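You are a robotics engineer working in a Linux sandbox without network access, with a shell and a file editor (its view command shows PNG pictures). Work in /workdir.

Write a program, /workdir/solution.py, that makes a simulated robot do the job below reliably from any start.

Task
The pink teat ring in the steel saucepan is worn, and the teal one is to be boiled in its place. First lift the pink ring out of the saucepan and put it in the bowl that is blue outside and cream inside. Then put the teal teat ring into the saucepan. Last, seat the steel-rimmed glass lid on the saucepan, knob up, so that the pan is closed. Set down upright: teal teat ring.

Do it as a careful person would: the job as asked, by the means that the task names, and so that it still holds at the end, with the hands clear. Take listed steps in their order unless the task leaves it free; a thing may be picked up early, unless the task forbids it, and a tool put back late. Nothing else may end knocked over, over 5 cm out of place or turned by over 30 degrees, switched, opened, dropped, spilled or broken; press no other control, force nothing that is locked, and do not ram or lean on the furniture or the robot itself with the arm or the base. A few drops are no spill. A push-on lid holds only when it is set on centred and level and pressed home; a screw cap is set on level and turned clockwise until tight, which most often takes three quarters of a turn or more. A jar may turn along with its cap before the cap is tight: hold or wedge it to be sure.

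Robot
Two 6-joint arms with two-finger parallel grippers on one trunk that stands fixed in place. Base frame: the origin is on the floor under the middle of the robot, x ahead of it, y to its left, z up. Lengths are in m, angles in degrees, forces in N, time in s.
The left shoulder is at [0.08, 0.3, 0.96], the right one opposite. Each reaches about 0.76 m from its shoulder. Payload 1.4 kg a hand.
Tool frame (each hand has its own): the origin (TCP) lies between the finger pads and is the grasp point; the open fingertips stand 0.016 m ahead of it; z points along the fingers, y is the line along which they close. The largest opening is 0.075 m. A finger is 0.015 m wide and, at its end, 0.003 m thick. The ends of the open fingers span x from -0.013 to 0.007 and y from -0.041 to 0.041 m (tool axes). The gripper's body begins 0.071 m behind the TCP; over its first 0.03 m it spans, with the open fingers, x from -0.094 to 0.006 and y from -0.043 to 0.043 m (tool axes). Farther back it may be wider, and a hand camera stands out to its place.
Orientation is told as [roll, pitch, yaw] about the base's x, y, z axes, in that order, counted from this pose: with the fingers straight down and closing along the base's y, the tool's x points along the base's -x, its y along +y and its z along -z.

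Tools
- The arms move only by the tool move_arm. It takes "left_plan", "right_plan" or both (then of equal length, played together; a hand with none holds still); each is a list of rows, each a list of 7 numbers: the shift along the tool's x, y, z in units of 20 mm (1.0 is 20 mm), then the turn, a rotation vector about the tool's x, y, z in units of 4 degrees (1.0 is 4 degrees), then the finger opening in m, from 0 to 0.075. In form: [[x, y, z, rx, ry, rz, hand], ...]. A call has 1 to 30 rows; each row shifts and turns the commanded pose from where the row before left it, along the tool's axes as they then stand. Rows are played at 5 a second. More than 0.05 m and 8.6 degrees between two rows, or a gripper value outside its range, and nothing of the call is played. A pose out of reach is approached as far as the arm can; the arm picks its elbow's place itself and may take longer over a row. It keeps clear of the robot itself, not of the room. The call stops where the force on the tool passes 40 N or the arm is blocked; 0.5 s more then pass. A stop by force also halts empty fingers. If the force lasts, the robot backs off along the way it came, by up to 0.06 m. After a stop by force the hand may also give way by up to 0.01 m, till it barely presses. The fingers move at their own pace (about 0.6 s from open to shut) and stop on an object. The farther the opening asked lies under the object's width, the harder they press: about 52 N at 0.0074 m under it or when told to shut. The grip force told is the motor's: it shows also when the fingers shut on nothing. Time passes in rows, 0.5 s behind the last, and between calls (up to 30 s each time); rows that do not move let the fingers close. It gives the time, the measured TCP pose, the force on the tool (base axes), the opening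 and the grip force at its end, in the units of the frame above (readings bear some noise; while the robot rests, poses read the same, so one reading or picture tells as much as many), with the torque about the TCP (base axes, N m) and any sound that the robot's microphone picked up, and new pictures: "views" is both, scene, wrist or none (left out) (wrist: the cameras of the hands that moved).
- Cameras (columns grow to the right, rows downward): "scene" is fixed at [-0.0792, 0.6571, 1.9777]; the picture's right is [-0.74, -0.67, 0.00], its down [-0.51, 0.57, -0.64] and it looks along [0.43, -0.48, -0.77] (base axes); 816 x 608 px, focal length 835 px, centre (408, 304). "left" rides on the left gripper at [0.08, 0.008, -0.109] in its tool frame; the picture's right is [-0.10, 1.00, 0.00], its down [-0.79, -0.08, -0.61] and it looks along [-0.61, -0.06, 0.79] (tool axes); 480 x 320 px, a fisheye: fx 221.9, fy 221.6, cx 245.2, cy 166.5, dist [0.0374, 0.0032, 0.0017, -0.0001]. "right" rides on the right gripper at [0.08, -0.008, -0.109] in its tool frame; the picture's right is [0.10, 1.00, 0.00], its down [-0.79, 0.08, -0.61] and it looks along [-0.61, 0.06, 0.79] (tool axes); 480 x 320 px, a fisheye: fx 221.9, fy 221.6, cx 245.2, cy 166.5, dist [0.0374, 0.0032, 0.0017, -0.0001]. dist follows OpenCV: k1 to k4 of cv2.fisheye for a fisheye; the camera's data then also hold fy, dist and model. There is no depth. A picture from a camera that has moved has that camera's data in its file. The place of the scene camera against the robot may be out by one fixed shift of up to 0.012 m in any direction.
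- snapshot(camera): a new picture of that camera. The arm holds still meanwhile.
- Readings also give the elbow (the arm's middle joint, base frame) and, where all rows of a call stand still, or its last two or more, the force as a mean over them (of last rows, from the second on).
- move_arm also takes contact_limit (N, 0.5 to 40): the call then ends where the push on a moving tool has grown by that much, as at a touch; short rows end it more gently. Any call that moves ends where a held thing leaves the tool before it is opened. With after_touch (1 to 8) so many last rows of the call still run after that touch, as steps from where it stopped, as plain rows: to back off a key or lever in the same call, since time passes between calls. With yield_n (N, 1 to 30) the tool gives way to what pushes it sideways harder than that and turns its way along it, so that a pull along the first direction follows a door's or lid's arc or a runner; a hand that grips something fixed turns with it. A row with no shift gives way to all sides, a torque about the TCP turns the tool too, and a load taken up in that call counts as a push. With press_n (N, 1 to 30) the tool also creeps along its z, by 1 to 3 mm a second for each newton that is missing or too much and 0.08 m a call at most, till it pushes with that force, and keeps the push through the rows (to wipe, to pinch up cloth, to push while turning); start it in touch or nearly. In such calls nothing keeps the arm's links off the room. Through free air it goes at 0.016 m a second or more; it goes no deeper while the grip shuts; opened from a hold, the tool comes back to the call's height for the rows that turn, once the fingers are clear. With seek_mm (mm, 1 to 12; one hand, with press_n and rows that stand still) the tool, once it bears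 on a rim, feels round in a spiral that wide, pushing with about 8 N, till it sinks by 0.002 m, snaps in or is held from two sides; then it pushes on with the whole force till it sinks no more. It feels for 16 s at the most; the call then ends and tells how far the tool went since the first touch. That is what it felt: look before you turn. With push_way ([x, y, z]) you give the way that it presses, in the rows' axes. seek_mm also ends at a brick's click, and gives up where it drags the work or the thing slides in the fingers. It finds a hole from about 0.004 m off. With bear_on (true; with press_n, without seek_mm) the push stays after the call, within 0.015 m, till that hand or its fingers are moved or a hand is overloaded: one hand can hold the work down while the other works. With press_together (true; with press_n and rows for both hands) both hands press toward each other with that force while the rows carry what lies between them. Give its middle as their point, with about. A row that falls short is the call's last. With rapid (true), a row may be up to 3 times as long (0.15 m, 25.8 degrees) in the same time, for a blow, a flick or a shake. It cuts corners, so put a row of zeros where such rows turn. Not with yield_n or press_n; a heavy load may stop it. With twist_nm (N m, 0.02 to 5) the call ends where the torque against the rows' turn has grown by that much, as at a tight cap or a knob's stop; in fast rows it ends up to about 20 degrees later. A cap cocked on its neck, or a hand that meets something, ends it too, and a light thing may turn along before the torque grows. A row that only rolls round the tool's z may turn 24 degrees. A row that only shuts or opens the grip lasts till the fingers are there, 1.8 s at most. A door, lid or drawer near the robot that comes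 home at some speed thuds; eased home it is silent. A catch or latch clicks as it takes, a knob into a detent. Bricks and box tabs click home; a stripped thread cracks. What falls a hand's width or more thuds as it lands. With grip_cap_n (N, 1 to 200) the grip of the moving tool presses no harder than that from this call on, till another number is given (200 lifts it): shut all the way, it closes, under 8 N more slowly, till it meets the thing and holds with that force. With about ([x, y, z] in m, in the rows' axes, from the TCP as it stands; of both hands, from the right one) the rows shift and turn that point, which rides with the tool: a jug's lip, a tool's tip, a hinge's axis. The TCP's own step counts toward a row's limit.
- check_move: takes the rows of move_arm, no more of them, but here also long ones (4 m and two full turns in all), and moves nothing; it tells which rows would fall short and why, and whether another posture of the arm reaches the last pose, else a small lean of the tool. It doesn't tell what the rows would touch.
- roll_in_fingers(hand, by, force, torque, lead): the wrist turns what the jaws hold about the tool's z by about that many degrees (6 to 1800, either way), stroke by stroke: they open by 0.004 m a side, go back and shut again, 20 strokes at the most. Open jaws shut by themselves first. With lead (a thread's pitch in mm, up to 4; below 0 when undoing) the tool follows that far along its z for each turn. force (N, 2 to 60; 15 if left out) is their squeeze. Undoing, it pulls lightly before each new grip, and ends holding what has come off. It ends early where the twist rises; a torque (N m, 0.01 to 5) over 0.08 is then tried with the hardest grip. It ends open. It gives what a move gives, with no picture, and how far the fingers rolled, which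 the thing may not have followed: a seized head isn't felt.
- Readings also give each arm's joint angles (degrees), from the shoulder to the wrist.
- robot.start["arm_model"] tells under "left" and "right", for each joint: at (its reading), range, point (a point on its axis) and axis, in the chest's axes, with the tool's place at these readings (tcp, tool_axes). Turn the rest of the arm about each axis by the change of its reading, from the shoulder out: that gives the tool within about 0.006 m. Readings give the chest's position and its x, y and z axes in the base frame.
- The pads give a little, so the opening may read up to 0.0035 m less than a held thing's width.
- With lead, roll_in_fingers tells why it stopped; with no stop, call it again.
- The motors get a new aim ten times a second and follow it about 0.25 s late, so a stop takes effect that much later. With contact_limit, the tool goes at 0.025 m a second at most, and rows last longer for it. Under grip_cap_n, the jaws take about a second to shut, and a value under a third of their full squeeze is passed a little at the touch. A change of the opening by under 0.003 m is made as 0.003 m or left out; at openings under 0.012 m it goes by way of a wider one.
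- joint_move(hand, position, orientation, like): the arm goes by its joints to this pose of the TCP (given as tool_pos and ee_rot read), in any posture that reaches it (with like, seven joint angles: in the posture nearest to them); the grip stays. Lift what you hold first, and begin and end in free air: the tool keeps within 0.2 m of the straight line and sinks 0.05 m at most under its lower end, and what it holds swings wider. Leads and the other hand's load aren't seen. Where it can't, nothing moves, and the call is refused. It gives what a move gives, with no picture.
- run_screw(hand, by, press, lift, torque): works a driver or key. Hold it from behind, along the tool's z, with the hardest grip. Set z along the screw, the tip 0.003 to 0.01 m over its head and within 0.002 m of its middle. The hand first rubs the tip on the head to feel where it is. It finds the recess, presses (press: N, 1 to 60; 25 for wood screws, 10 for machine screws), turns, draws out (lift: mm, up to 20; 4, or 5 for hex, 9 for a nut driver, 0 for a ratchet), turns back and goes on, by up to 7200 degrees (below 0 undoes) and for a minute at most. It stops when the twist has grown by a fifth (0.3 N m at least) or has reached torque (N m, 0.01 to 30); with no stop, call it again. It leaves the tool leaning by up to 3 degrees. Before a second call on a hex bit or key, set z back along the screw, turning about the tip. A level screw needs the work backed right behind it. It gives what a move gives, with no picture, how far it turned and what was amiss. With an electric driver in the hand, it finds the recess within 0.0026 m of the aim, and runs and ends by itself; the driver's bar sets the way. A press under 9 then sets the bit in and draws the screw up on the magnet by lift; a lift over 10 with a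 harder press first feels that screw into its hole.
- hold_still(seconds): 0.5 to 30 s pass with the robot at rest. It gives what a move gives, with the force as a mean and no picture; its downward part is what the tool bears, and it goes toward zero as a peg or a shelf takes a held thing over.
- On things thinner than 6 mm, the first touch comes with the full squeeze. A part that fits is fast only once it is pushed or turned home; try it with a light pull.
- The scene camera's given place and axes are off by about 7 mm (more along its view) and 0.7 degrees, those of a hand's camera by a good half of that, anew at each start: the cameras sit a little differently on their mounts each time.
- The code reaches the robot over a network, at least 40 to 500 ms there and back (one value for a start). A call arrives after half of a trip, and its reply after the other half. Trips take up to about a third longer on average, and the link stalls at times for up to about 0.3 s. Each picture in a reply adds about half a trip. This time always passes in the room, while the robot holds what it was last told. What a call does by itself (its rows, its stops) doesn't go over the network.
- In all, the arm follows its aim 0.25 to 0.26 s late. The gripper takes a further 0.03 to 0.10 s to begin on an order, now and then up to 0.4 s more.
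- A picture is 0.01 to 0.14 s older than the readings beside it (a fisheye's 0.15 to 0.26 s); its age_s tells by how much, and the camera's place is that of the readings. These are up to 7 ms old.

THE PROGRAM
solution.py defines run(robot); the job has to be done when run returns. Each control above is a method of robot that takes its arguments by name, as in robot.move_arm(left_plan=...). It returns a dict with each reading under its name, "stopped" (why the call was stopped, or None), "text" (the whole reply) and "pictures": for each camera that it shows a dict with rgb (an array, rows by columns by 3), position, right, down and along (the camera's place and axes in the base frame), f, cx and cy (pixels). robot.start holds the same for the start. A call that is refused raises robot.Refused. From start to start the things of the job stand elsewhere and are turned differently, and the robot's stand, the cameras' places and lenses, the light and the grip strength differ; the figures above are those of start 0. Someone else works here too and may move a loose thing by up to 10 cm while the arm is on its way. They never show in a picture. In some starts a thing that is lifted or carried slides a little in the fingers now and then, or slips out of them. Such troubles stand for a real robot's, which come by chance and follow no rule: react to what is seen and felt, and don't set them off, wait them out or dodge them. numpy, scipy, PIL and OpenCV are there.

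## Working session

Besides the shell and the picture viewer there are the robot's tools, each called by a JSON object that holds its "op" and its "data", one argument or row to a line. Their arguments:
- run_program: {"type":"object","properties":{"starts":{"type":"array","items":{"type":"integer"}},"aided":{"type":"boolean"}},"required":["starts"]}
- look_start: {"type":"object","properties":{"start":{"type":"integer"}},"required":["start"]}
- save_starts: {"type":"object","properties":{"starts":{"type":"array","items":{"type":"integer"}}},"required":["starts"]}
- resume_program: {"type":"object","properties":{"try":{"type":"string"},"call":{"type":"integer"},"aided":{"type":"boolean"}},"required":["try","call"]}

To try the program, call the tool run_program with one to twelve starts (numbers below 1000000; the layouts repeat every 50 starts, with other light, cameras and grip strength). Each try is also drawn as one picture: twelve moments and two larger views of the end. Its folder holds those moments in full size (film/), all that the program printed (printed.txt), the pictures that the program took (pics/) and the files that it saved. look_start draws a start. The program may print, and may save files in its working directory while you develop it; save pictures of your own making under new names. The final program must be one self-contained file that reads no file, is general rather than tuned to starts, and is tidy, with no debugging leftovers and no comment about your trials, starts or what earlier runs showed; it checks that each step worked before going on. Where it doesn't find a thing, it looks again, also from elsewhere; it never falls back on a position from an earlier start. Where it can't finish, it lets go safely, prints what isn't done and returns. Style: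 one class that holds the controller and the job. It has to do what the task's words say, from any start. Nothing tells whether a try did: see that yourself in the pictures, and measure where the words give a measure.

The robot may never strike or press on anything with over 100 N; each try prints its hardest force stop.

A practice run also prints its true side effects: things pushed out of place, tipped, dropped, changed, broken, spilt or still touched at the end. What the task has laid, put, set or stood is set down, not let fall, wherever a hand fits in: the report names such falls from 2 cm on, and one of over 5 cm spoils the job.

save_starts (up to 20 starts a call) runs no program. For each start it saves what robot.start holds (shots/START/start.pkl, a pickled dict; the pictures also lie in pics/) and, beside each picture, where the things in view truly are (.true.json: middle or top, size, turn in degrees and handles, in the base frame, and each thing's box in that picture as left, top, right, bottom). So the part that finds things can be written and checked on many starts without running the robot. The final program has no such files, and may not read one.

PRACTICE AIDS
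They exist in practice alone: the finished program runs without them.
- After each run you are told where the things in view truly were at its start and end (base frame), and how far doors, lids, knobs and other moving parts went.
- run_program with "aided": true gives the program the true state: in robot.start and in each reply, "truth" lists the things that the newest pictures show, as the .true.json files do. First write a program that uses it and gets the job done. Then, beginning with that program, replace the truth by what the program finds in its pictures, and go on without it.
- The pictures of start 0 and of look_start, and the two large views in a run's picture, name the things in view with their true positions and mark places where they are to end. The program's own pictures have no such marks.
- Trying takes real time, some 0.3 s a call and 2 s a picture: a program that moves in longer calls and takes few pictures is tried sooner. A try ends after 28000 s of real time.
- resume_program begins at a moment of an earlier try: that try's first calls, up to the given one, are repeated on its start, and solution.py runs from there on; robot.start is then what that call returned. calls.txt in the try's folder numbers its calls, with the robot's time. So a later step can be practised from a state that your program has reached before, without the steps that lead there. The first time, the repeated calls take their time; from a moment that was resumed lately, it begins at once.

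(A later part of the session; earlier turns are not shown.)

```bash
cd /workdir && sed -n 420,800p job.py
```

```text
            if fits[-1][2] > 0.8 and self.could_be(view, name, *fits[-1][:2]):
                break
        return fits

    def could_be(self, view, name, foot, axis):
        """Whether a round edge at this pose can be the named thing, by its height, place and colours."""
        height = foot[2] - WORKSPACE[2]
        if name == "lid":
            by_pan = "pan" in self.place and np.linalg.norm((foot - self.place["pan"])[:2]) < 0.18
            if by_pan and (self.vessel_of(foot) == "pan" or angle(axis, UP) > 12):
                return 0.01 < height < LID_SEAT + 0.035 and angle(axis, UP) < 65
            return abs(height) < 0.035 and angle(axis, UP) < 20
        if abs(height) > 0.035 or angle(axis, UP) > 12 or self.vessel_of(foot) not in (None, name):
            return False
        if name == "pan" or name in self.place:
            return True
        radius, height, _ = RIMS[name][0]
        inside, outside = (np.median(sample(view["grey"], project(view, foot + UP * height + circle(40) * radius * r)))
                           for r in (0.8, 1.2))
        wall = [foot + circle(60) * radius * r + UP * height * z for r, z in ((1.0, 0.95), (0.95, 0.7), (0.85, 0.45))]
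        red, green, blue = np.moveaxis(view["colour"], -1, 0)
        blueness = sample((blue - np.maximum(red, green)) / (view["grey"] + 15), project(view, np.array(wall)))
        return inside > 1.3 * outside and (blueness > 0.2).mean() > 0.04

    @staticmethod
    def collar_blobs(view, name):
        """The patches of a collar's colour, the most colourful first, each as a soft mask."""
        rgb = view["colour"]
        hue = cv2.cvtColor(rgb / 255, cv2.COLOR_RGB2HSV)[..., 0]
        chroma = rgb @ np.float32(COLOURS[name][1])
        purity = chroma / (view["grey"] + 15) * (np.abs((hue - COLOURS[name][0] + 180) % 360 - 180) < 22)
        purity *= cv2.dilate(view["clear"], square(3))
        strength = purity * chroma  # far lower in the collar's reflections than in its own shade
        core = (purity > 0.15) & (strength > 0.23 * cv2.dilate(strength, square(61)))
        core = cv2.morphologyEx(core.astype(np.uint8), cv2.MORPH_OPEN, square(3))
        count, labels = cv2.connectedComponents(cv2.dilate(core, square(3)))
        soft = np.clip(1.2 * chroma / np.maximum(cv2.dilate(chroma, square(5)), 6) - 0.15, 0, 1)
        soft = np.maximum(soft, cv2.erode(core, square(5)))
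        weight = np.bincount(labels.ravel(), (core * purity ** 3 * view["clear"]).ravel(), count)
        return [soft * (labels == i) for i in np.argsort(-weight)[:5] if weight[i] > 0.15]

    @staticmethod
    def fit_ring(view, blob, foot, axis, spread):
        """Fit a ring's outline to a patch of colour: foot, axis and their overlap from 0 to 1.

        spread is how far the guess may be out: in x, y and z, in its lean and square to that.
        """
        rows, columns = np.nonzero(blob)
        stride = 1 + len(rows) // 2000
        rows, columns = np.mgrid[max(rows.min() - 8, 0):min(rows.max() + 9, blob.shape[0]):stride,
                                 max(columns.min() - 8, 0):min(columns.max() + 9, blob.shape[1]):stride]
        keep = view["clear"][rows, columns] > 0.5
        rows, columns = rows[keep], columns[keep]
        ways = circle(32)[:, :2].T
        extents, seen = np.c_[columns, rows] @ ways, blob[rows, columns]
        parts = [np.concatenate([circle(24) * r + UP * (z - 0.01) for r, z in part]) for part in [*RING_PARTS, RING_HOLLOW]]
        frame = Rotation.from_euler("ZY", [np.arctan2(axis[1], axis[0]), np.radians(angle(axis, UP))]).as_matrix()
        middle, spread = foot + 0.01 * axis, np.array(spread)

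        def drawn(x, softness):
            axes = frame @ turn([x[4], x[3], 0.0])
            cover = []
            for part in parts:
                hull = (project(view, middle + x[:3] + part @ axes.T) @ ways).max(0)
                cover.append(0.5 - 0.5 * np.tanh((extents - hull).max(1) / softness))
            flange, collar, dome, tip, hollow = cover
            facing = (view["origin"] - middle) @ axes[:, 2] / 0.02
            solid = np.maximum(flange, collar) * (1 - np.clip(facing, 0, 1) * np.maximum(dome, tip))
            return solid + (seen - solid) * hollow * np.clip(-facing, 0, 1)

        x = np.zeros(5)
        for softness in (3.0, 1.3):
            x = least_squares(lambda x: np.r_[drawn(x, softness) - seen, 0.7 * x / spread], x,
                              x_scale=[0.002, 0.002, 0.002, 0.1, 0.1], max_nfev=15, ftol=1e-3).x
        cover = drawn(x, 1.3)
        axis = frame @ turn([x[4], x[3], 0.0]) @ UP
        # A sliver fits any pose, so the overlap counts against a fair part of the collar's whole size.
        whole = 0.0009 * (view["focal"][0] / np.linalg.norm(middle + x[:3] - view["origin"]) / stride) ** 2
        overlap = np.minimum(cover, seen).sum() / max(np.maximum(cover, seen).sum(), 0.5 * whole)
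        return middle + x[:3] - 0.01 * axis, axis, overlap

    @staticmethod
    def teat_shows(view, foot, axis):
        """How clearly the amber teat is seen where a ring's pose puts it: 1 surely, -1 surely not."""
        red, green, blue = np.moveaxis(view["colour"], -1, 0)
        amber = (np.minimum(red, green) - blue) / (view["grey"] + 15)
        teat = project(view, foot + np.linspace(0.025, 0.047, 6)[:, None] * axis)
        around = project(view, foot + 0.02 * axis + circle(24) @ view["axes"].T * 0.045)
        shown = sample(view["clear"], teat, cv2.BORDER_CONSTANT) > 0.5
        if (view["origin"] - foot) @ axis < 0.02:
            collar = np.r_[circle(16) * 0.023, circle(16) * 0.021 + UP * 0.02] @ swing(UP, axis).T
            hull = cv2.convexHull(project(view, foot + collar).astype(np.float32))
            shown &= [cv2.pointPolygonTest(hull, tuple(pixel), False) < 0 for pixel in teat]
        marks = np.clip((sample(amber, teat) - np.median(sample(amber, around))) / 0.05 - 1, -1, 1)
        return (marks * shown).sum() / max(shown.sum(), 3)

    # ------------------------------------------------------------------ finding things

    def see_rim(self, view, name, within, any_lean=False):
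        """Update the place of the pan, the bowl or the lid from a picture."""
        near, fits = self.place.get(name, WORKSPACE), []
        self.dbg = 0
        if view["origin"][2] < near[2] + RIMS[name][0][1] + 0.02:
            return False
        if name in self.place:
            foot, axis, score = self.fit_rim(view, name, near, self.axis[name])
            if angle(axis, self.axis[name]) < 8 and np.linalg.norm(foot - near) < 0.015:
                fits.append((foot, axis, score + 0.1 * (np.linalg.norm(foot - near) < 0.006)))
        if not fits or fits[0][2] < (0.65 if name == "lid" else 0.85):
            fits += self.find_rim(view, name, near, within, self.axis[name] if name in self.place else UP)
        if any_lean:
            for tilt, count, height in LID_LEANS:
                for axis in leaning(np.radians(tilt), count):
                    fits += self.find_rim(view, name, self.place["pan"] + UP * height, 0.17, axis)
        fits = [fit for fit in fits if fit[2] > 0.49 and self.could_be(view, name, *fit[:2])]
        if fits:
            self.place[name], self.axis[name], self.dbg = max(fits, key=lambda fit: fit[2])
            if name == "pan":
                self.see_handle(view)
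        return bool(fits)

    def see_handle(self, view):
        """Add up where round the pan a bright bar shows."""
        ways = circle(len(self.handle))[:, None]
        middle = self.place["pan"] + ways * PAN_HANDLE[:, :1] + UP * PAN_HANDLE[:, 1:]
        left, on, right = (project(view, middle + side * np.cross(UP, ways)) for side in (-0.02, 0.0, 0.02))
        contrast = sample(view["tone"], on) - np.maximum(sample(view["tone"], left), sample(view["tone"], right))
        self.handle += (np.clip(contrast, 0, 1) * sample(view["clear"], on, cv2.BORDER_CONSTANT)).mean(1) ** 2

    def level(self, hand, view, name):
        """Take the hand's error of orientation from the rim of a thing that stands level."""
        position, axes = self.pose(hand)
        fix = swing(self.axis[name], UP)
        self.lean[hand] = self.read_axes(hand).T @ fix @ axes
        view["origin"], view["axes"] = position + fix @ (view["origin"] - position), fix @ view["axes"]
        self.place[name], self.axis[name] = position + fix @ (self.place[name] - position), UP

    def vessel_of(self, point):
        for name in FLOORS:
            if name in self.place and np.linalg.norm((point - self.place[name])[:2]) < RIMS[name][0][0]:
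                return name
        return None

    def regions(self, view, sights):
        """Which pixels show the inside of each vessel, and which the counter (under None)."""
        regions = {None: view["clear"]}
        across_x, across_y = np.moveaxis(sights[..., :2] / np.minimum(sights[..., 2:], -0.01), -1, 0).astype(np.float32)
        for vessel in FLOORS.keys() & self.place.keys():
            for radius, height in np.linspace([FEET[vessel], 0.0], RIMS[vessel][0][:2], 8):
                x, y, z = np.float32(self.place[vessel] + UP * height - view["origin"])
                off_middle = np.hypot(across_x * z - x, across_y * z - y)
                regions[None] = regions[None] * (off_middle > radius)
            regions[vessel] = view["clear"] * (off_middle < radius - 0.002)
        return regions

    def see_ring(self, view, name, within, any_lean=True):
        """Update the pose of a ring that stands or lies on the counter, in the pan or in the bowl."""
        near = self.place[name] + 0.01 * self.axis[name] if name in self.place else WORKSPACE + 0.01 * UP
        axes = [UP, *leaning(RING_LYING, 8)] if any_lean else [self.axis[name]]
        sights = rays(view)
        regions = self.regions(view, sights)
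        for blob in self.collar_blobs(dict(view, clear=sum(regions.values())), name):
            vessel = max(regions, key=lambda key: (blob * regions[key]).sum())
            part = dict(view, clear=regions[vessel])
            floor = self.place.get(vessel or "pan", WORKSPACE)[2] + FLOORS.get(vessel, 0.0)
            sight, fits = unit(np.tensordot(blob * part["clear"], sights)), []
            for axis in axes:
                rest, upright = floor + dip(name, axis), angle(axis, UP) < 1
                # Only from near does the ring's size tell its height better than the floor under it does.
                distance, doubt = sight @ (near - view["origin"]), 0.02
                if vessel or distance > 0.27 or np.linalg.norm(view["origin"] + sight * distance - near) > 0.02:
                    distance = (rest + 0.011 * axis[2] - view["origin"][2]) / min(sight[2], -0.05)
                    doubt = 0.0002 if vessel or distance > 0.27 else doubt
                middle = view["origin"] + sight * distance
                if np.linalg.norm(middle - near) > within + 0.02:
                    break
                spread = [0.05, 0.05, doubt, 0.002, 0.002 if upright else 0.4]
                foot, found, overlap = self.fit_ring(part, blob, middle - 0.011 * axis, axis, spread)
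                shows = self.teat_shows(part, foot, found)
                self.trace.append((round(angle(found, UP)), round(np.degrees(np.arctan2(found[1], found[0]))), round(float(overlap), 2), round(float(shows), 2), round((foot[2] - rest) * 1000), round(float(distance), 2)))
                if overlap + 0.1 * max(shows, 0) > 0.68 and abs(foot[2] - rest) < 0.04:
                    fits.append((overlap + 0.18 * shows + 0.04 * upright, foot, UP if upright else found))
                    if upright and overlap > 0.8 and shows > 0.6:
                        break
            if fits:
                self.dbg, self.place[name], self.axis[name] = max(fits, key=lambda fit: fit[0])
                return True
        return False

    def see_held(self, hand, view):
        """Measure how the held thing sits in the fingers and mask it out."""
        name, foot, axis = self.held
        position, axes = self.pose(hand)
        foot, axis = position + axes @ foot, axes @ axis
        if name in RIMS:
            fits = [self.fit_rim(view, name, foot, axis, (first, 8, 4, 2)) for first in (8, 20)]
        else:
            spread = [0.01, 0.01, 0.01, 0.3, 0.3]
            fits = [self.fit_ring(view, blob, foot, axis, spread) for blob in self.collar_blobs(view, name)]
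        fits = [fit for fit in fits if fit[2] > (0.3 if name in RIMS else 0.8)]
        if fits:
            foot, axis, score = max(fits, key=lambda fit: fit[2])
            self.held = name, axes.T @ (foot - position), axes.T @ axis
            print("  held", np.round((foot + axis * GRIPS[self.part][0] - position) @ axes * 1000, 1), np.round(axis @ axes * 57, 1), "s%.2f" % score, self.state[hand + "_finger_gap"])
        else:
            print("  held not seen")
        frame = swing(UP, axis)
        if name in RIMS:
            band = [project(view, foot + (circle(60) * r + UP * 0.01) @ frame.T) for r in (0.093, 0.076)]
            cv2.fillPoly(view["clear"], [edge.astype(np.int32) for edge in band], 0)
        else:
            body = np.r_[circle(16) * 0.025, circle(16) * 0.022 + UP * 0.02, [UP * 0.055]] @ frame.T
            cv2.fillConvexPoly(view["clear"], cv2.convexHull(project(view, foot + body).astype(np.int32)), 0)

    def see(self, hand, name, any_lean=False):
        """Look for a thing with a hand's camera from where the hand is."""
        view = self.look(hand)
        if self.held:
            self.see_held(hand, view)
        rim = name if name in RIMS else self.vessel_of(self.place[name])
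        if rim:
            before = self.place[rim]
            if self.see_rim(view, rim, 0.15):
                if rim != "lid" or self.lid_lies_flat():
                    self.level(hand, view, rim)
                if rim == name:
                    return True
                self.place[name] = self.place[name] + self.place[rim] - before
        return name in COLOURS and self.see_ring(view, name, 0.15, any_lean)

    def lid_lies_flat(self):
        return self.place["lid"][2] < WORKSPACE[2] + 0.035 and angle(self.axis["lid"], UP) < 7

    def survey(self):
        """Find what stands on the counter in the fixed camera's picture."""
        view = self.overview()
        for name in RIMS:
            self.see_rim(view, name, 0.55)
        self.see_ring(view, "teal", 0.55)

    def go_and_face(self, hand, point, ground, roll=0.0):
        """Move so that the hand's camera has a point in the clear part of its picture.

        A rolled hand looks more steeply into a vessel. A hand that holds something keeps its tilt.
        """
        choices = orientation(self.heading(hand, point), np.arange(24.0, 70.0, 2.0), roll)
        for axes in [self.carriage] if self.held else choices:
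            camera = axes @ self.mount[hand][0]
            sight = axes @ [-0.34, -0.6 * axes[2, 1], 1.0]
            sight[2] = min(sight[2], -0.4)
            position = point - camera + sight * (ground + TRAVEL_HEIGHT + camera[2] - point[2]) / sight[2]
            if self.spare_reach(hand, position, axes) > 0.012:
                break
        if np.linalg.norm(position - self.pose(hand)[0]) > 0.03 or np.abs(axes - self.pose(hand)[1]).max() > 0.2:
            self.travel(hand, position, axes)

    def confirm(self, hand, name):
        """Look at a thing where it was last seen, from several sides if need be, until two looks agree."""
        rolls = [0.0, 75.0 * SIDE[hand], -75.0 * SIDE[hand]]
        for _ in range(8):
            before, axis = self.place[name], self.axis[name]
            rim = name if name in RIMS else self.vessel_of(before)
            point = self.place[rim] + UP * RIMS[rim][0][1] if rim else before + axis * 0.03
            self.go_and_face(hand, point, self.ground(name), rolls[0])
            seen = self.see(hand, name, any_lean=True)
            print("locate", name, rolls[0], seen, "s%.2f" % self.dbg, np.round((self.place[name] - before) * 1000, 1), np.round(self.axis[name], 2))
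            if seen and np.linalg.norm(self.place[name] - before) < 0.003 and angle(self.axis[name], axis) < 8:
                return True
            rolls = rolls if seen else rolls[1:]
            if not rolls:
                break
        return False

    def expect(self, name, vessel):
        """Have the next look for a thing begin at the middle of a vessel."""
        self.place[name], self.axis[name] = self.place[vessel] + UP * self.rest_height(name, vessel), UP

    def spot(self, view, name):
        """Search a whole picture for a thing."""
        self.place.pop(name, None)
        if name in COLOURS:
            return self.see_ring(view, name, 0.55)
        by_pan = name == "lid" and "pan" in self.place
        return self.see_rim(view, name, 0.55) or by_pan and self.see_rim(view, name, 0.55, any_lean=True)

    def locate(self, hand, name):
        """Find a thing: where it was, in the fixed camera's picture, in the vessels, or on the counter."""
        if name in self.place and self.confirm(hand, name):
            return
        if not self.held:
            self.rest(hand)
        if self.spot(self.overview(), name) and self.confirm(hand, name):
            return
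        for vessel in FLOORS if name in COLOURS else ():
            if vessel in self.place and self.place[vessel][1] * SIDE[hand] > -0.15:
                self.expect(name, vessel)
                if self.confirm(hand, name):
                    return
        for x, y, roll in SEARCH:
            self.go_and_face(hand, np.array([x, y * SIDE[hand], WORKSPACE[2]]), WORKSPACE[2], roll * SIDE[hand])
            if self.spot(self.look(hand), name) and self.confirm(hand, name):
                return
        raise Unfinished(f"the {name} was not found")

    # ------------------------------------------------------------------ choosing a pose

    def distance(self, points, ground, skip):
        """How far points are from the things on the counter."""
        height = points[..., 2] - ground
        distance = np.full(height.shape, 1.0)
        for name in self.place.keys() - {skip}:
            offset = points[..., :2] - self.place[name][:2]
            radius = np.linalg.norm(offset, axis=-1)
            for inner, outer, top in HOOPS[name]:
                across = np.maximum(radius - outer, inner - radius if inner else -1.0)
                over = height - top
                outside = np.hypot(np.maximum(across, 0), np.maximum(over, 0))
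                distance = np.minimum(distance, outside + np.minimum(np.maximum(across, over), 0))
            if name == "pan":
                way = circle(len(self.handle))[self.handle.argmax(), :2]
                along = np.clip(offset @ way, *PAN_HANDLE[[0, -1], 0])[..., None]
                aside = np.linalg.norm(offset - along * way, axis=-1)
                distance = np.minimum(distance, np.hypot(aside, height - PAN_HANDLE[:, 1].mean()) - 0.014)
        return distance

    def clearance(self, hand, positions, axes, opening, ground, skip):
        """The least room between the hand and what is around it along each path."""
        fingers = FINGER_BALLS + [0.0, opening / 2, 0.0, 0.0, 0.0]
        balls = np.r_[fingers, fingers * [1, -1, 1, 1, 1], HAND_BALLS * [1, SIDE[hand], 1, 1, 1]]
        points = positions[:, :, None] + (balls[:, :3] @ axes.transpose(0, 2, 1))[:, None]
        distance = np.minimum(self.distance(points, ground, skip), points[..., 2] - ground)
        return ((distance - balls[:, 3]) * balls[:, 4]).min((1, 2))

    @staticmethod
    def above(position, axes, height, sweep=True):
        """The point at a height on the way down to a pose."""
        forward = axes[..., 2] * LEVEL
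        forward = forward / np.maximum(np.linalg.norm(forward, axis=-1, keepdims=True), 0.45)
        return position + UP * height - sweep * forward * np.interp(height, *DESCENT)

    def gate(self, position, axes, ground, sweep=True):
        return self.above(position, axes, max(ground + TRAVEL_HEIGHT - position[2], 0.0), sweep)

    def hardship(self, hand, name, part, positions, axes, ground, sweep=True):
        """A cost for coming down to each pose with or for a thing: it grows as reach or room runs out."""
        rise = np.maximum(ground + TRAVEL_HEIGHT - positions[:, None, 2:], 0.0)
        path = self.above(positions[:, None], axes[:, None], rise * np.array([[0.0, 0.12, 0.3, 0.52, 1.0]]).T, sweep)
        reach = self.spare_reach(hand, path, axes[:, None]).min(1)
        room, able = np.zeros(len(reach)), reach > 0.001
        room[able] = self.clearance(hand, path[able], axes[able], GRIPS[part][1], ground, name)
        cost = (np.maximum(0.016 - reach, 0) / 0.0025) ** 2 + (np.maximum(0.018 - room, 0) / 0.002) ** 2
        self.dbg = reach, room
        return np.where(room > 0.001, cost, np.inf)

    def grip_point(self, name, part):
        return self.place[name] + self.axis[name] * GRIPS[part][0]

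    def plan_grasp(self, hand, name, vessel):
        """How to take a standing thing so that it can also be set down in or on a vessel: cost, part, axes."""
        part = "knob" if name == "lid" else "teat"
        veer, tilt, roll = np.mgrid[-20:21:10, 10:81:2, -45:46:5].reshape(3, -1).astype(float)
        cost = tilt / 10 + np.abs(veer) / 8 + (roll / 8) ** 2
        goal = self.place[vessel] + UP * (self.rest_height(name, vessel) + GRIPS[part][0])
        axes = orientation(self.heading(hand, goal) + veer, tilt, roll)
        later = self.hardship(hand, name, part, goal - axes @ BITE, axes, self.ground(vessel), name != "lid")
        cost += np.minimum(later, 60.0 if name == "lid" else 6.0)
        axes = swing(UP, self.axis[name]) @ orientation(self.heading(hand, self.place[name]) + veer, tilt, roll)
        cost += self.hardship(hand, name, part, self.grip_point(name, part) - axes @ BITE, axes, self.ground(name))
        best = cost.argmin()
        print(name, "plan", veer[best], tilt[best], roll[best], "cost %.1f reach %.4f room %.4f" % (cost[best], self.dbg[0][best], self.dbg[1][best]))
        return cost[best], part, axes[best]

    def plan_rescue(self, hand, name, part):
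        """How to take a lying ring so that the hand can turn it as near upright as may be: cost, part, axes."""
        axis = self.axis[name]
        twist, spread, side = np.mgrid[-30:31:6, 60:171:4, -1:2:2].reshape(3, -1, 1).astype(float)
        across = Rotation.from_rotvec(axis * np.radians(twist)).apply(unit(np.cross(UP, axis)))
        back = np.cos(np.radians(spread)) * axis + np.sin(np.radians(spread)) * np.cross(axis, across)
        axes = np.stack([np.cross(back, side * across), side * across, -back], -1)
        cost = self.hardship(hand, name, part, self.grip_point(name, part) - axes @ BITE, axes, self.ground(name))
        # Near the counter the hand can lean farther onto its camera's side than onto the other.
```

```bash
cd /workdir && sed -n 800,1200p job.py
```

```text
        # Near the counter the hand can lean farther onto its camera's side than onto the other.
        left_over = np.maximum(spread[:, 0] - np.where(axis @ axes[..., 0].T < 0, 52.0, 43.0), 0.0)
        if name == "teal":
            cost += np.where(left_over < SELF_RIGHTING, (left_over / 10) ** 2, 40.0)
        cost += (twist[:, 0] / 10) ** 2 + angle(back, UP) / 15 + 12.0 * (part == "dome")
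        best = cost.argmin()
        print(name, "rescue plan", part, twist[best], spread[best], "left", left_over[best], "cost %.1f reach %.4f room %.4f" % (cost[best], self.dbg[0][best], self.dbg[1][best]))
        return cost[best], part, axes[best]

    def end_pose(self, seat, axes):
        """Where the hand is when the thing in it touches down on a point."""
        name, foot, axis = self.held
        axis = axes @ axis
        return seat + UP * dip(name, axis)[..., None] - axes @ foot - 0.012 * axis * LEVEL

    def plan_release(self, hand, vessel):
        """The tool axes that stand the held thing as upright in or on a vessel as reach and room allow."""
        name, _, axis = self.held
        veer, tilt, roll = np.mgrid[-20:21:10, 10:81:2, -70:71:5].reshape(3, -1).astype(float)
        axes = orientation(self.heading(hand, self.place[vessel]) + veer, tilt, roll)
        positions = self.end_pose(self.place[vessel] + UP * self.rest_height(name, vessel), axes)
        cost = self.hardship(hand, name, self.part, positions, axes, self.ground(vessel), name != "lid")
        off = angle(axes @ axis, UP)
        cost += (off / 2) ** 2 if name == "lid" else (np.minimum(off, 55) / 8) ** 2
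        cost += np.abs(veer) / 8 + np.abs(roll) / 50
        i = cost.argmin(); print(name, "release", veer[i], tilt[i], roll[i], "cost %.1f reach %.4f room %.4f" % (cost[i], self.dbg[0][i], self.dbg[1][i]), "off %.1f" % off[i])
        return axes[cost.argmin()]

    def plan_standing(self, hand):
        """A free point of the counter and the tool axes for standing the held ring up there.

        A ring that this grip cannot right is laid so that the next grip can.
        """
        name, _, axis = self.held
        ground, was = self.ground(name), self.place[name]
        steps = np.mgrid[-2:8, -2:8, 0:1].reshape(3, -1).T * [0.03, 0.03 * SIDE[hand], 0.0]
        spots = self.place["pan"] + [0.0, 0.1 * SIDE[hand], 0.0] + steps
        spots = np.r_[spots, was + np.mgrid[-1:2, -1:2, 0:1].reshape(3, -1).T * 0.03] * LEVEL + UP * ground
        free = self.distance(spots + UP * 0.005, ground, name)
        axes = orientation(self.heading(hand, spots)[:, None], np.array([24.0, 36.0, 48.0]))
        next_grasp = [self.hardship(hand, name, "teat", spots + UP * 0.05, axes[:, i], ground) for i in range(3)]
        worth = np.minimum(np.min(next_grasp, 0), 30.0) + (np.maximum(0.07 - free, 0) / 0.012) ** 2
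        worth += np.linalg.norm(spots - was, axis=1) / 0.08
        spots, worth = spots[free > 0.03], worth[free > 0.03]
        heading, tilt = np.mgrid[0:360:15, -50:63:4].reshape(2, -1).astype(float)
        index, turned = np.mgrid[:len(spots), :len(tilt)].reshape(2, -1)
        spots, axes = spots[index], orientation(heading, tilt)[turned]
        off = angle(axes @ axis, UP)
        outward = (spots - self.shoulder(hand)) * LEVEL
        awkward = 40 * np.maximum((axes @ axis * unit(outward)).sum(1) + 0.2, 0) + (np.maximum(off - 120, 0) / 5) ** 2
        awkward += (np.maximum(np.linalg.norm(outward, axis=1) - 0.42, 0) / 0.03) ** 2
        cost = worth[index] + np.where(off < SELF_RIGHTING + 5, (off / 8) ** 2, 70 + awkward)
        cost += self.hardship(hand, name, self.part, self.end_pose(spots, axes), axes, ground)
        i = cost.argmin(); print(name, "standing plan", np.round(spots[i], 3), heading[turned[i]], tilt[turned[i]], "cost %.1f reach %.4f room %.4f" % (cost[i], self.dbg[0][i], self.dbg[1][i]), "off %.1f" % off[i])
        return spots[cost.argmin()], axes[cost.argmin()]

    def ground(self, name):
        """The height of the counter under a thing."""
        if name in FLOORS:
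            return self.place[name][2]
        vessel = self.vessel_of(self.place[name])
        if vessel or (name == "lid" and not self.lid_lies_flat()):
            return self.place.get(vessel or "pan", WORKSPACE)[2]
        return self.place[name][2] - dip(name, self.axis[name])

    @staticmethod
    def rest_height(name, vessel):
        return LID_SEAT if name == "lid" else FLOORS[vessel]

    # ------------------------------------------------------------------ the steps

    def rest(self, hand):
        self.travel(hand, np.array([0.26, 0.33 * SIDE[hand], 1.05]), orientation(8 * SIDE[hand], 25.0))

    def prepare(self):
        """Raise the hands, find the things and calibrate the hand cameras."""
        for hand in SIDE:
            self.move(hand, self.pose(hand)[0] + UP * 0.15, orientation(0.0, 24.0))
            self.rest(hand)
        self.survey()
        for hand in SIDE:
            for tilt in (58.0, 70.0, 80.0):
                self.move(hand, np.array([0.40, 0.25 * SIDE[hand], 1.15]), orientation(-8 * SIDE[hand], tilt))
                if self.fit_mount(hand):
                    break
            self.rest(hand)

    def approach(self, hand, name, axes):
        """Bring the open fingers round a thing, looking on the way; False if that went amiss."""
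        sightings, axis = 0, self.axis[name]
        for height in (0.07, 0.042, 0.018, 0.0, 0.0, 0.0):
            before = self.place[name]
            target = self.above(self.grip_point(name, self.part) - axes @ BITE, axes, height)
            if not self.move(hand, target, axes if height > 0.05 else None, pace=0.015):
                return False
            seen = self.see(hand, name)
            sightings += seen
            position, axes = self.pose(hand)
            print(name, height, seen, "s%.2f" % (self.dbg if seen else 0), np.round((self.place[name] - before) * 1000, 1), np.round(self.axis[name], 2), "err", np.round((position - target) * 1000, 1))
            if np.linalg.norm(self.place[name] - before) > 0.02 or angle(self.axis[name], axis) > 20:
                return False
            if not (seen or self.vessel_of(before) or height > 0.05 or sightings > 1):
                return False
            error = axes.T @ (self.grip_point(name, self.part) - position) - BITE
            if height == 0: print("NOTE", name, "final", np.round(error * 1000, 1))
            if height == 0 and (np.abs(error - [0.0, 0.0, -0.002]) < [0.005, 0.005, 0.006]).all():
                return True
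        return False

    def lift(self, hand, ground):
        """Rise to the travelling height: straight up with a thing in hand, as far as the arm reaches."""
        position, axes = self.pose(hand)
        for sweep in (0.0, 0.35, 0.7, 1.0) if self.held else (1.0,):
            top = self.gate(position, axes, ground, sweep)
            if self.spare_reach(hand, top, axes) > 0.01:
                break
        self.move(hand, top, pace=0.015)

    def let_go(self, hand, ground):
        self.held = None
        self.set_grip(hand, GRIPS[self.part][1])
        self.lift(hand, ground)

    def grasp(self, hand, name, choosy):
        """Shut the fingers; True if they hold the thing, and when choosy, hold it well between the pads."""
        self.set_grip(hand, 0.0, grip_cap_n=40 if name == "lid" else 15)
        view = self.look(hand)
        if self.state[hand + "_finger_gap"] < 0.003:
            return False
        position, axes = self.taken = self.pose(hand)
        self.held = name, axes.T @ (self.place[name] - position), axes.T @ self.axis[name]
        self.see_held(hand, view)
        _, foot, axis = self.held
        x, _, z = foot + axis * GRIPS[self.part][0]
        firm = self.part != "teat" or (x < 0.012 and z < 0.014 and self.state[hand + "_finger_gap"] < 0.016)
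        if not firm: print("NOTE not firm")
        return firm or not choosy

    def pick(self, hand, name, vessel, choosy):
        """Take a thing and lift it; False if it is not in hand afterwards."""
        if angle(self.axis[name], UP) < 70:
            plans = [self.plan_grasp(hand, name, vessel)]
        else:
            plans = [self.plan_rescue(hand, name, part) for part in ("collar", "dome")]
        cost, self.part, axes = min(plans, key=lambda plan: plan[0])
        if np.isinf(cost):
            raise Unfinished(f"the {name} lies where the hand cannot take it")
        ground = self.ground(name)
        self.grip[hand] = GRIPS[self.part][1]
        if not self.travel(hand, self.gate(self.grip_point(name, self.part) - axes @ BITE, axes, ground), axes):
            return False
        if self.approach(hand, name, axes) and not self.grasp(hand, name, choosy):
            self.held = None
            self.set_grip(hand, GRIPS[self.part][1])
        self.lift(hand, ground)
        view = self.held and self.look(hand)
        if self.held:
            self.see_held(hand, view)
        return self.held is not None

    def touch_down(self, hand, seat, heights, sweep=True):
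        """Lower the held thing through these heights and on until it rests on a point."""
        for height in (*heights, -0.003, -0.003):
            axes = self.pose(hand)[1]
            end = self.end_pose(seat, axes)
            target = self.above(end, axes, height, sweep)
            if not self.move(hand, target, pace=0.01) or not self.held:
                return False
            print("down", height, "err", np.round((self.pose(hand)[0] - target) * 1000, 1))
            if height < 0 and self.pose(hand)[0][2] < end[2] + 0.001:
                break
        return True

    def lower(self, hand, vessel):
        """Carry the held thing down until it rests in or on a vessel; False if that went amiss."""
        name = self.held[0]
        axes = self.plan_release(hand, vessel)
        sightings = 0
        for height in (0.05, 0.05, 0.05) if name == "lid" else (0.13, 0.07, 0.042):
            if angle(axes @ self.held[2], UP) < 6:
                axes = swing(axes @ self.held[2], UP) @ axes
            before = self.place[vessel]
            target = self.above(self.end_pose(before + UP * self.rest_height(name, vessel), axes), axes, height, name != "lid")
            if name == "lid" and sightings:
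                target[2] = max(target[2], self.pose(hand)[0][2])
            if not self.move(hand, target, axes, pace=0.02) or not self.held:
                return False
            seen = self.see(hand, vessel)
            sightings += seen
            shift = np.linalg.norm(self.place[vessel] - before)
            print("put", height, seen, "s%.2f" % (self.dbg if seen else 0), np.round((self.place[vessel] - before) * 1000, 1), "err", np.round((self.pose(hand)[0] - target) * 1000, 1))
            if not (self.held and sightings) or shift > 0.015:
                return False
            if name == "lid" and seen and shift < 0.005:
                break
        seat = self.place[vessel] + UP * self.rest_height(name, vessel)
        return self.touch_down(hand, seat, (0.028, 0.012) if name == "lid" else (0.018,), name != "lid")

    def put_back(self, hand):
        """Set the held thing down where it was taken from."""
        ground = self.ground(self.held[0])
        position, axes = self.taken
        self.travel(hand, self.gate(position, axes, ground), axes)
        for height in (0.07, 0.03, 0.01, 0.0):
            self.move(hand, self.above(position, axes, height), pace=0.015)
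        self.let_go(hand, ground)

    def stand_up(self, hand):
        """Set a ring that was taken lying down on the counter, to be taken again."""
        name = self.held[0]
        spot, axes = self.plan_standing(hand)
        there = self.travel(hand, self.gate(self.end_pose(spot, axes), axes, spot[2]), axes)
        if there and self.held and self.touch_down(hand, spot, (0.07, 0.04, 0.018)):
            self.place[name], self.axis[name] = spot, UP
            self.let_go(hand, spot[2])
            return
        self.lift(hand, spot[2])
        if self.held:
            self.put_back(hand)

    def put(self, hand, vessel):
        """Set the held thing down in or on a vessel; False if it went anywhere else."""
        name = self.held[0]
        for attempt in range(5):
            self.carriage = self.plan_release(hand, vessel)
            if name == "teal" and angle(self.carriage @ self.held[2], UP) > SELF_RIGHTING + 5:
                self.stand_up(hand)
                return False
            if attempt > 1:
                self.locate(hand, vessel)
            if self.held and self.lower(hand, vessel):
                self.let_go(hand, self.ground(vessel))
                self.expect(name, vessel)
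                return True
            self.lift(hand, self.ground(vessel))
            if not self.held:
                return False
        self.put_back(hand)
        return False

    def is_placed(self, name, vessel):
        offset = self.place[name] - self.place[vessel] - UP * self.rest_height(name, vessel)
        print("check", name, np.round(offset * 1000, 1), "%.1f" % angle(self.axis[name], UP))
        if name == "lid":
            return np.linalg.norm(offset) < 0.01 and angle(self.axis[name], UP) < 3
        return self.vessel_of(self.place[name]) == vessel and (name == "pink" or angle(self.axis[name], UP) < 20)

    def transfer(self, hand, name, vessel):
        """Take a thing to its place until it has been set down there and is seen to be there."""
        set_down = False
        for attempts_left in range(8, -1, -1):
            self.set_grip(hand, GRIPS["knob" if name == "lid" else "teat"][1])
            self.locate(hand, name)
            if self.is_placed(name, vessel) and (set_down or attempts_left < 5):
                return
            set_down = attempts_left and self.pick(hand, name, vessel, attempts_left > 5) and self.put(hand, vessel)
        raise Unfinished(f"the {name} could not be set down in its place")

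    def clear_pan(self, hand):
        self.locate(hand, "bowl")
        self.locate(hand, "pan")
        self.expect("pink", "pan")
        self.transfer(hand, "pink", "bowl")

    def fill_pan(self, hand):
        self.locate(hand, "pan")
        self.locate(hand, "lid")
        self.transfer(hand, "teal", "pan")

    def close_pan(self, hand):
        self.transfer(hand, "lid", "pan")

    def run(self):
        steps = [
            ("right", self.clear_pan, "put the pink ring into the bowl"),
            ("left", self.fill_pan, "stand the teal ring in the saucepan"),
            ("left", self.close_pan, "seat the lid on the saucepan"),
        ]
        hand = "right"
        try:
            self.prepare()
            while steps:
                if hand != steps[0][0]:
                    self.rest(hand)
                hand, step, _ = steps[0]
                step(hand)
                steps.pop(0)
        except (Unfinished, self.robot.Refused) as trouble:
            print(f"Stopped: {trouble}. Not done: {'; '.join(words for _, _, words in steps)}.")
            if self.held:
                self.put_back(hand)
        self.rest(hand)
```

```bash
cd /workdir && cat dev.py wrapper.py summ.py tl.py show.py replay.py pics.py; ls; ls tries 2>/dev/null | tail -20
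```

```text
import pickle,sys,os,json,traceback,numpy as np
class Spy:
    """wraps the robot and logs every call; can open the fingers mid-move to practise the recovery from a slip"""
    def __init__(s,robot):
        s.r=robot; s.start=robot.start; s.Refused=robot.Refused; s.log=[dict(robot.start,call='start')]; s.job=None
        n=os.getcwd().split('start')[-1].split('_')[0].split('/')[0]
        s.drop=json.load(open('/workdir/drops.json')).get(n)
    def __getattr__(s,n):
        f=getattr(s.r,n)
        def g(**k):
            j=s.job
            fr=[x.name for x in traceback.extract_stack() if x.filename.endswith('job.py')]
            key=[a for a in k if a.endswith('_plan')]
            if s.drop and n=='move_arm' and j.held and j.held[0]==s.drop[0] and s.drop[1] in fr and 'move' in fr and len(k[key[0]])>3:
                rows=np.array(k[key[0]]); way=np.cumsum(np.linalg.norm(rows[:,:3],axis=1)); i=int(np.searchsorted(way,s.drop[2]*way[-1]))
                rows=rows[:i+1]; rows[-1,:6]*=1-(way[i]-s.drop[2]*way[-1])/max(np.linalg.norm(rows[-1,:3]),1e-6)
                f(**{key[0]:rows.tolist()+[[0]*6+[.075 if s.drop[0]=='lid' else .03]]*3}); r=dict(f(**{key[0]:[[0]*7]*4}),stopped='forced: the held thing left the tool')
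                print('NOTE forced drop',s.drop,r[key[0][:-5]+'_tool_pos']); s.drop=None
            else: r=f(**k)
            e=dict(r,call=n,args=k,stack=fr)
            if j is not None: e['job']=pickle.loads(pickle.dumps({a:b for a,b in j.__dict__.items() if a not in('robot','state','dbg')}))
            s.log.append(e)
            if r.get('stopped'): print('STOPPED',len(s.log)-1,r['stopped'])
            if r.get('pictures') and r.get('truth') and j is not None and s.verbose:
                print('   #%d'%(len(s.log)-1),'; '.join('%s t%d'%(np.round(x['centre'],3),x['tilt']) for x in r['truth'] if x['name'] in('teat ring','saucepan lid') and x['tilt']>3))
            return r
        return g
    verbose=False
    def save(s): pickle.dump(s.log,open('log.pkl','wb'))
import sys; sys.path.insert(0,'/workdir')
import importlib,job,dev; importlib.reload(job); importlib.reload(dev)
from job import *
import contextlib,traceback
def run(robot):
    r=dev.Spy(robot); J=r.job=TeatRingSwap(r)
    with open('out.txt','w') as f, contextlib.redirect_stdout(f):
        try: J.run()
        except Exception: print(traceback.format_exc())
        finally: r.save()
import glob,sys,os,re,pickle,numpy as np
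n=sys.argv[1] if len(sys.argv)>1 and sys.argv[1]!='-' else sorted(os.listdir('runs'))[-1][:3]
pat=sys.argv[2] if len(sys.argv)>2 else r' plan |check (pink|teal|lid) \[ *-?\d+\.\d* +-?\d+\.\d* |STOP|Error|Refused|not seen|locate \w+ \S+ False|(pink|teal|lid) 0.0 \w+ s\S+ \[.*\] err|NOTE'
for d in sorted(glob.glob(f'runs/{n}_*'),key=lambda x:int(x.split('start')[1])):
    t=open(d+'/out.txt').read().split('\n'); print('==',d[5:])
    k=0
    for l in t:
        if re.search(pat,l) and not re.search(r'check .*\d{3}\.',l):
            k+=1
            if k<40: print('  ',l[:150])
import sys,numpy as np
from show import getlog
L=getlog(sys.argv[1]); h=sys.argv[2]
for i in range(int(sys.argv[3]),int(sys.argv[4])+1):
    e=L[i]; a=e.get('args',{}); p=a.get(h+'_plan')
    print(i,'%.1f'%e['time'],'>'.join(e['stack'][-4:-1]),len(p) if p else '',p[-1][-1] if p else '',np.round(e[h+'_tool_pos'],3),e[h+'_finger_gap'],e[h+'_grip_force'],'held' if e['job']['held'] else '',(e['stopped'] or '')[:30],e.get('sound') or e.get('sounds') or '')
import sys,pickle,glob,numpy as np,cv2
from mont import mont
def getlog(run):
    f=sorted(glob.glob(f'runs/*{run}/log.pkl'))[-1]; return pickle.load(open(f,'rb'))
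if __name__=='__main__':
    L=getlog(sys.argv[1]); a=int(sys.argv[2]); b=int(sys.argv[3]); w=int(sys.argv[4]) if len(sys.argv)>4 else 400
    ims=[];lab=[]
    for i,e in enumerate(L):
        if a<=i<=b:
            for c,p in (e.get('pictures') or {}).items():
                if c=='scene': continue
                ims.append((((p['rgb'][:250,:,::-1]/255.)**.75)*255).astype(np.uint8).copy()); lab.append(f"{i} {c[0]} "+'>'.join(e.get('stack',[])[-5:-2]))
    mont(ims,4 if w<=400 else 3,w,'m1.png',lab)
import pickle,copy,numpy as np
from job import *
from show import getlog
class R: pass
def at(L,i):
    r=R(); r.start=L[0]; J=TeatRingSwap(r); J.__dict__.update(copy.deepcopy(L[i]['job'])); J.state=L[i]; J.play=lambda *a,**k:None
    return J
import sys
from show import *
def grab(run,cond,n,skip=0):
    L=getlog(run); out=[]
    for i,e in enumerate(L):
        for c,p in (e.get('pictures') or {}).items():
            if c!='scene' and i>0 and cond(e,c): out.append(((((p['rgb'][:250,:,::-1]/255.)**.75)*255).astype(np.uint8).copy(),f'{run} {i}'))
    return out[skip:skip+n]
def out(items,cols=4,w=480): mont([a for a,b in items],cols,w,'m1.png',[b for a,b in items])
__pycache__
c_004_start0.png
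c_005_start1.png
c_005_start15.png
c_005_start4.png
c_005_start49.png
cal1.pkl
cal1.py
cal2.pkl
cal2.py
dev.py
drops.json
fin.py
fing.pkl
fing.py
fing2.py
fit.py
geo.py
job.py
kin.py
lag.py
m1.png
mont.py
o0.txt
o1.txt
ov.py
pics
pics.py
prof.py
replay.py
rig.py
runs
shots
show.py
solution.py
start0
summ.py
t1.py
t_c.py
t_close.py
t_d.py
t_e.py
t_g.py
t_held.py
t_hue.py
t_k.py
t_knob.py
t_lid.py
t_mount.py
t_plan.py
t_ring.py
t_scene.py
tab.py
tab2.py
tl.py
v1.py
v2.py
v3.py
v4.py
v5.py
v6.py
wrapper.py
```

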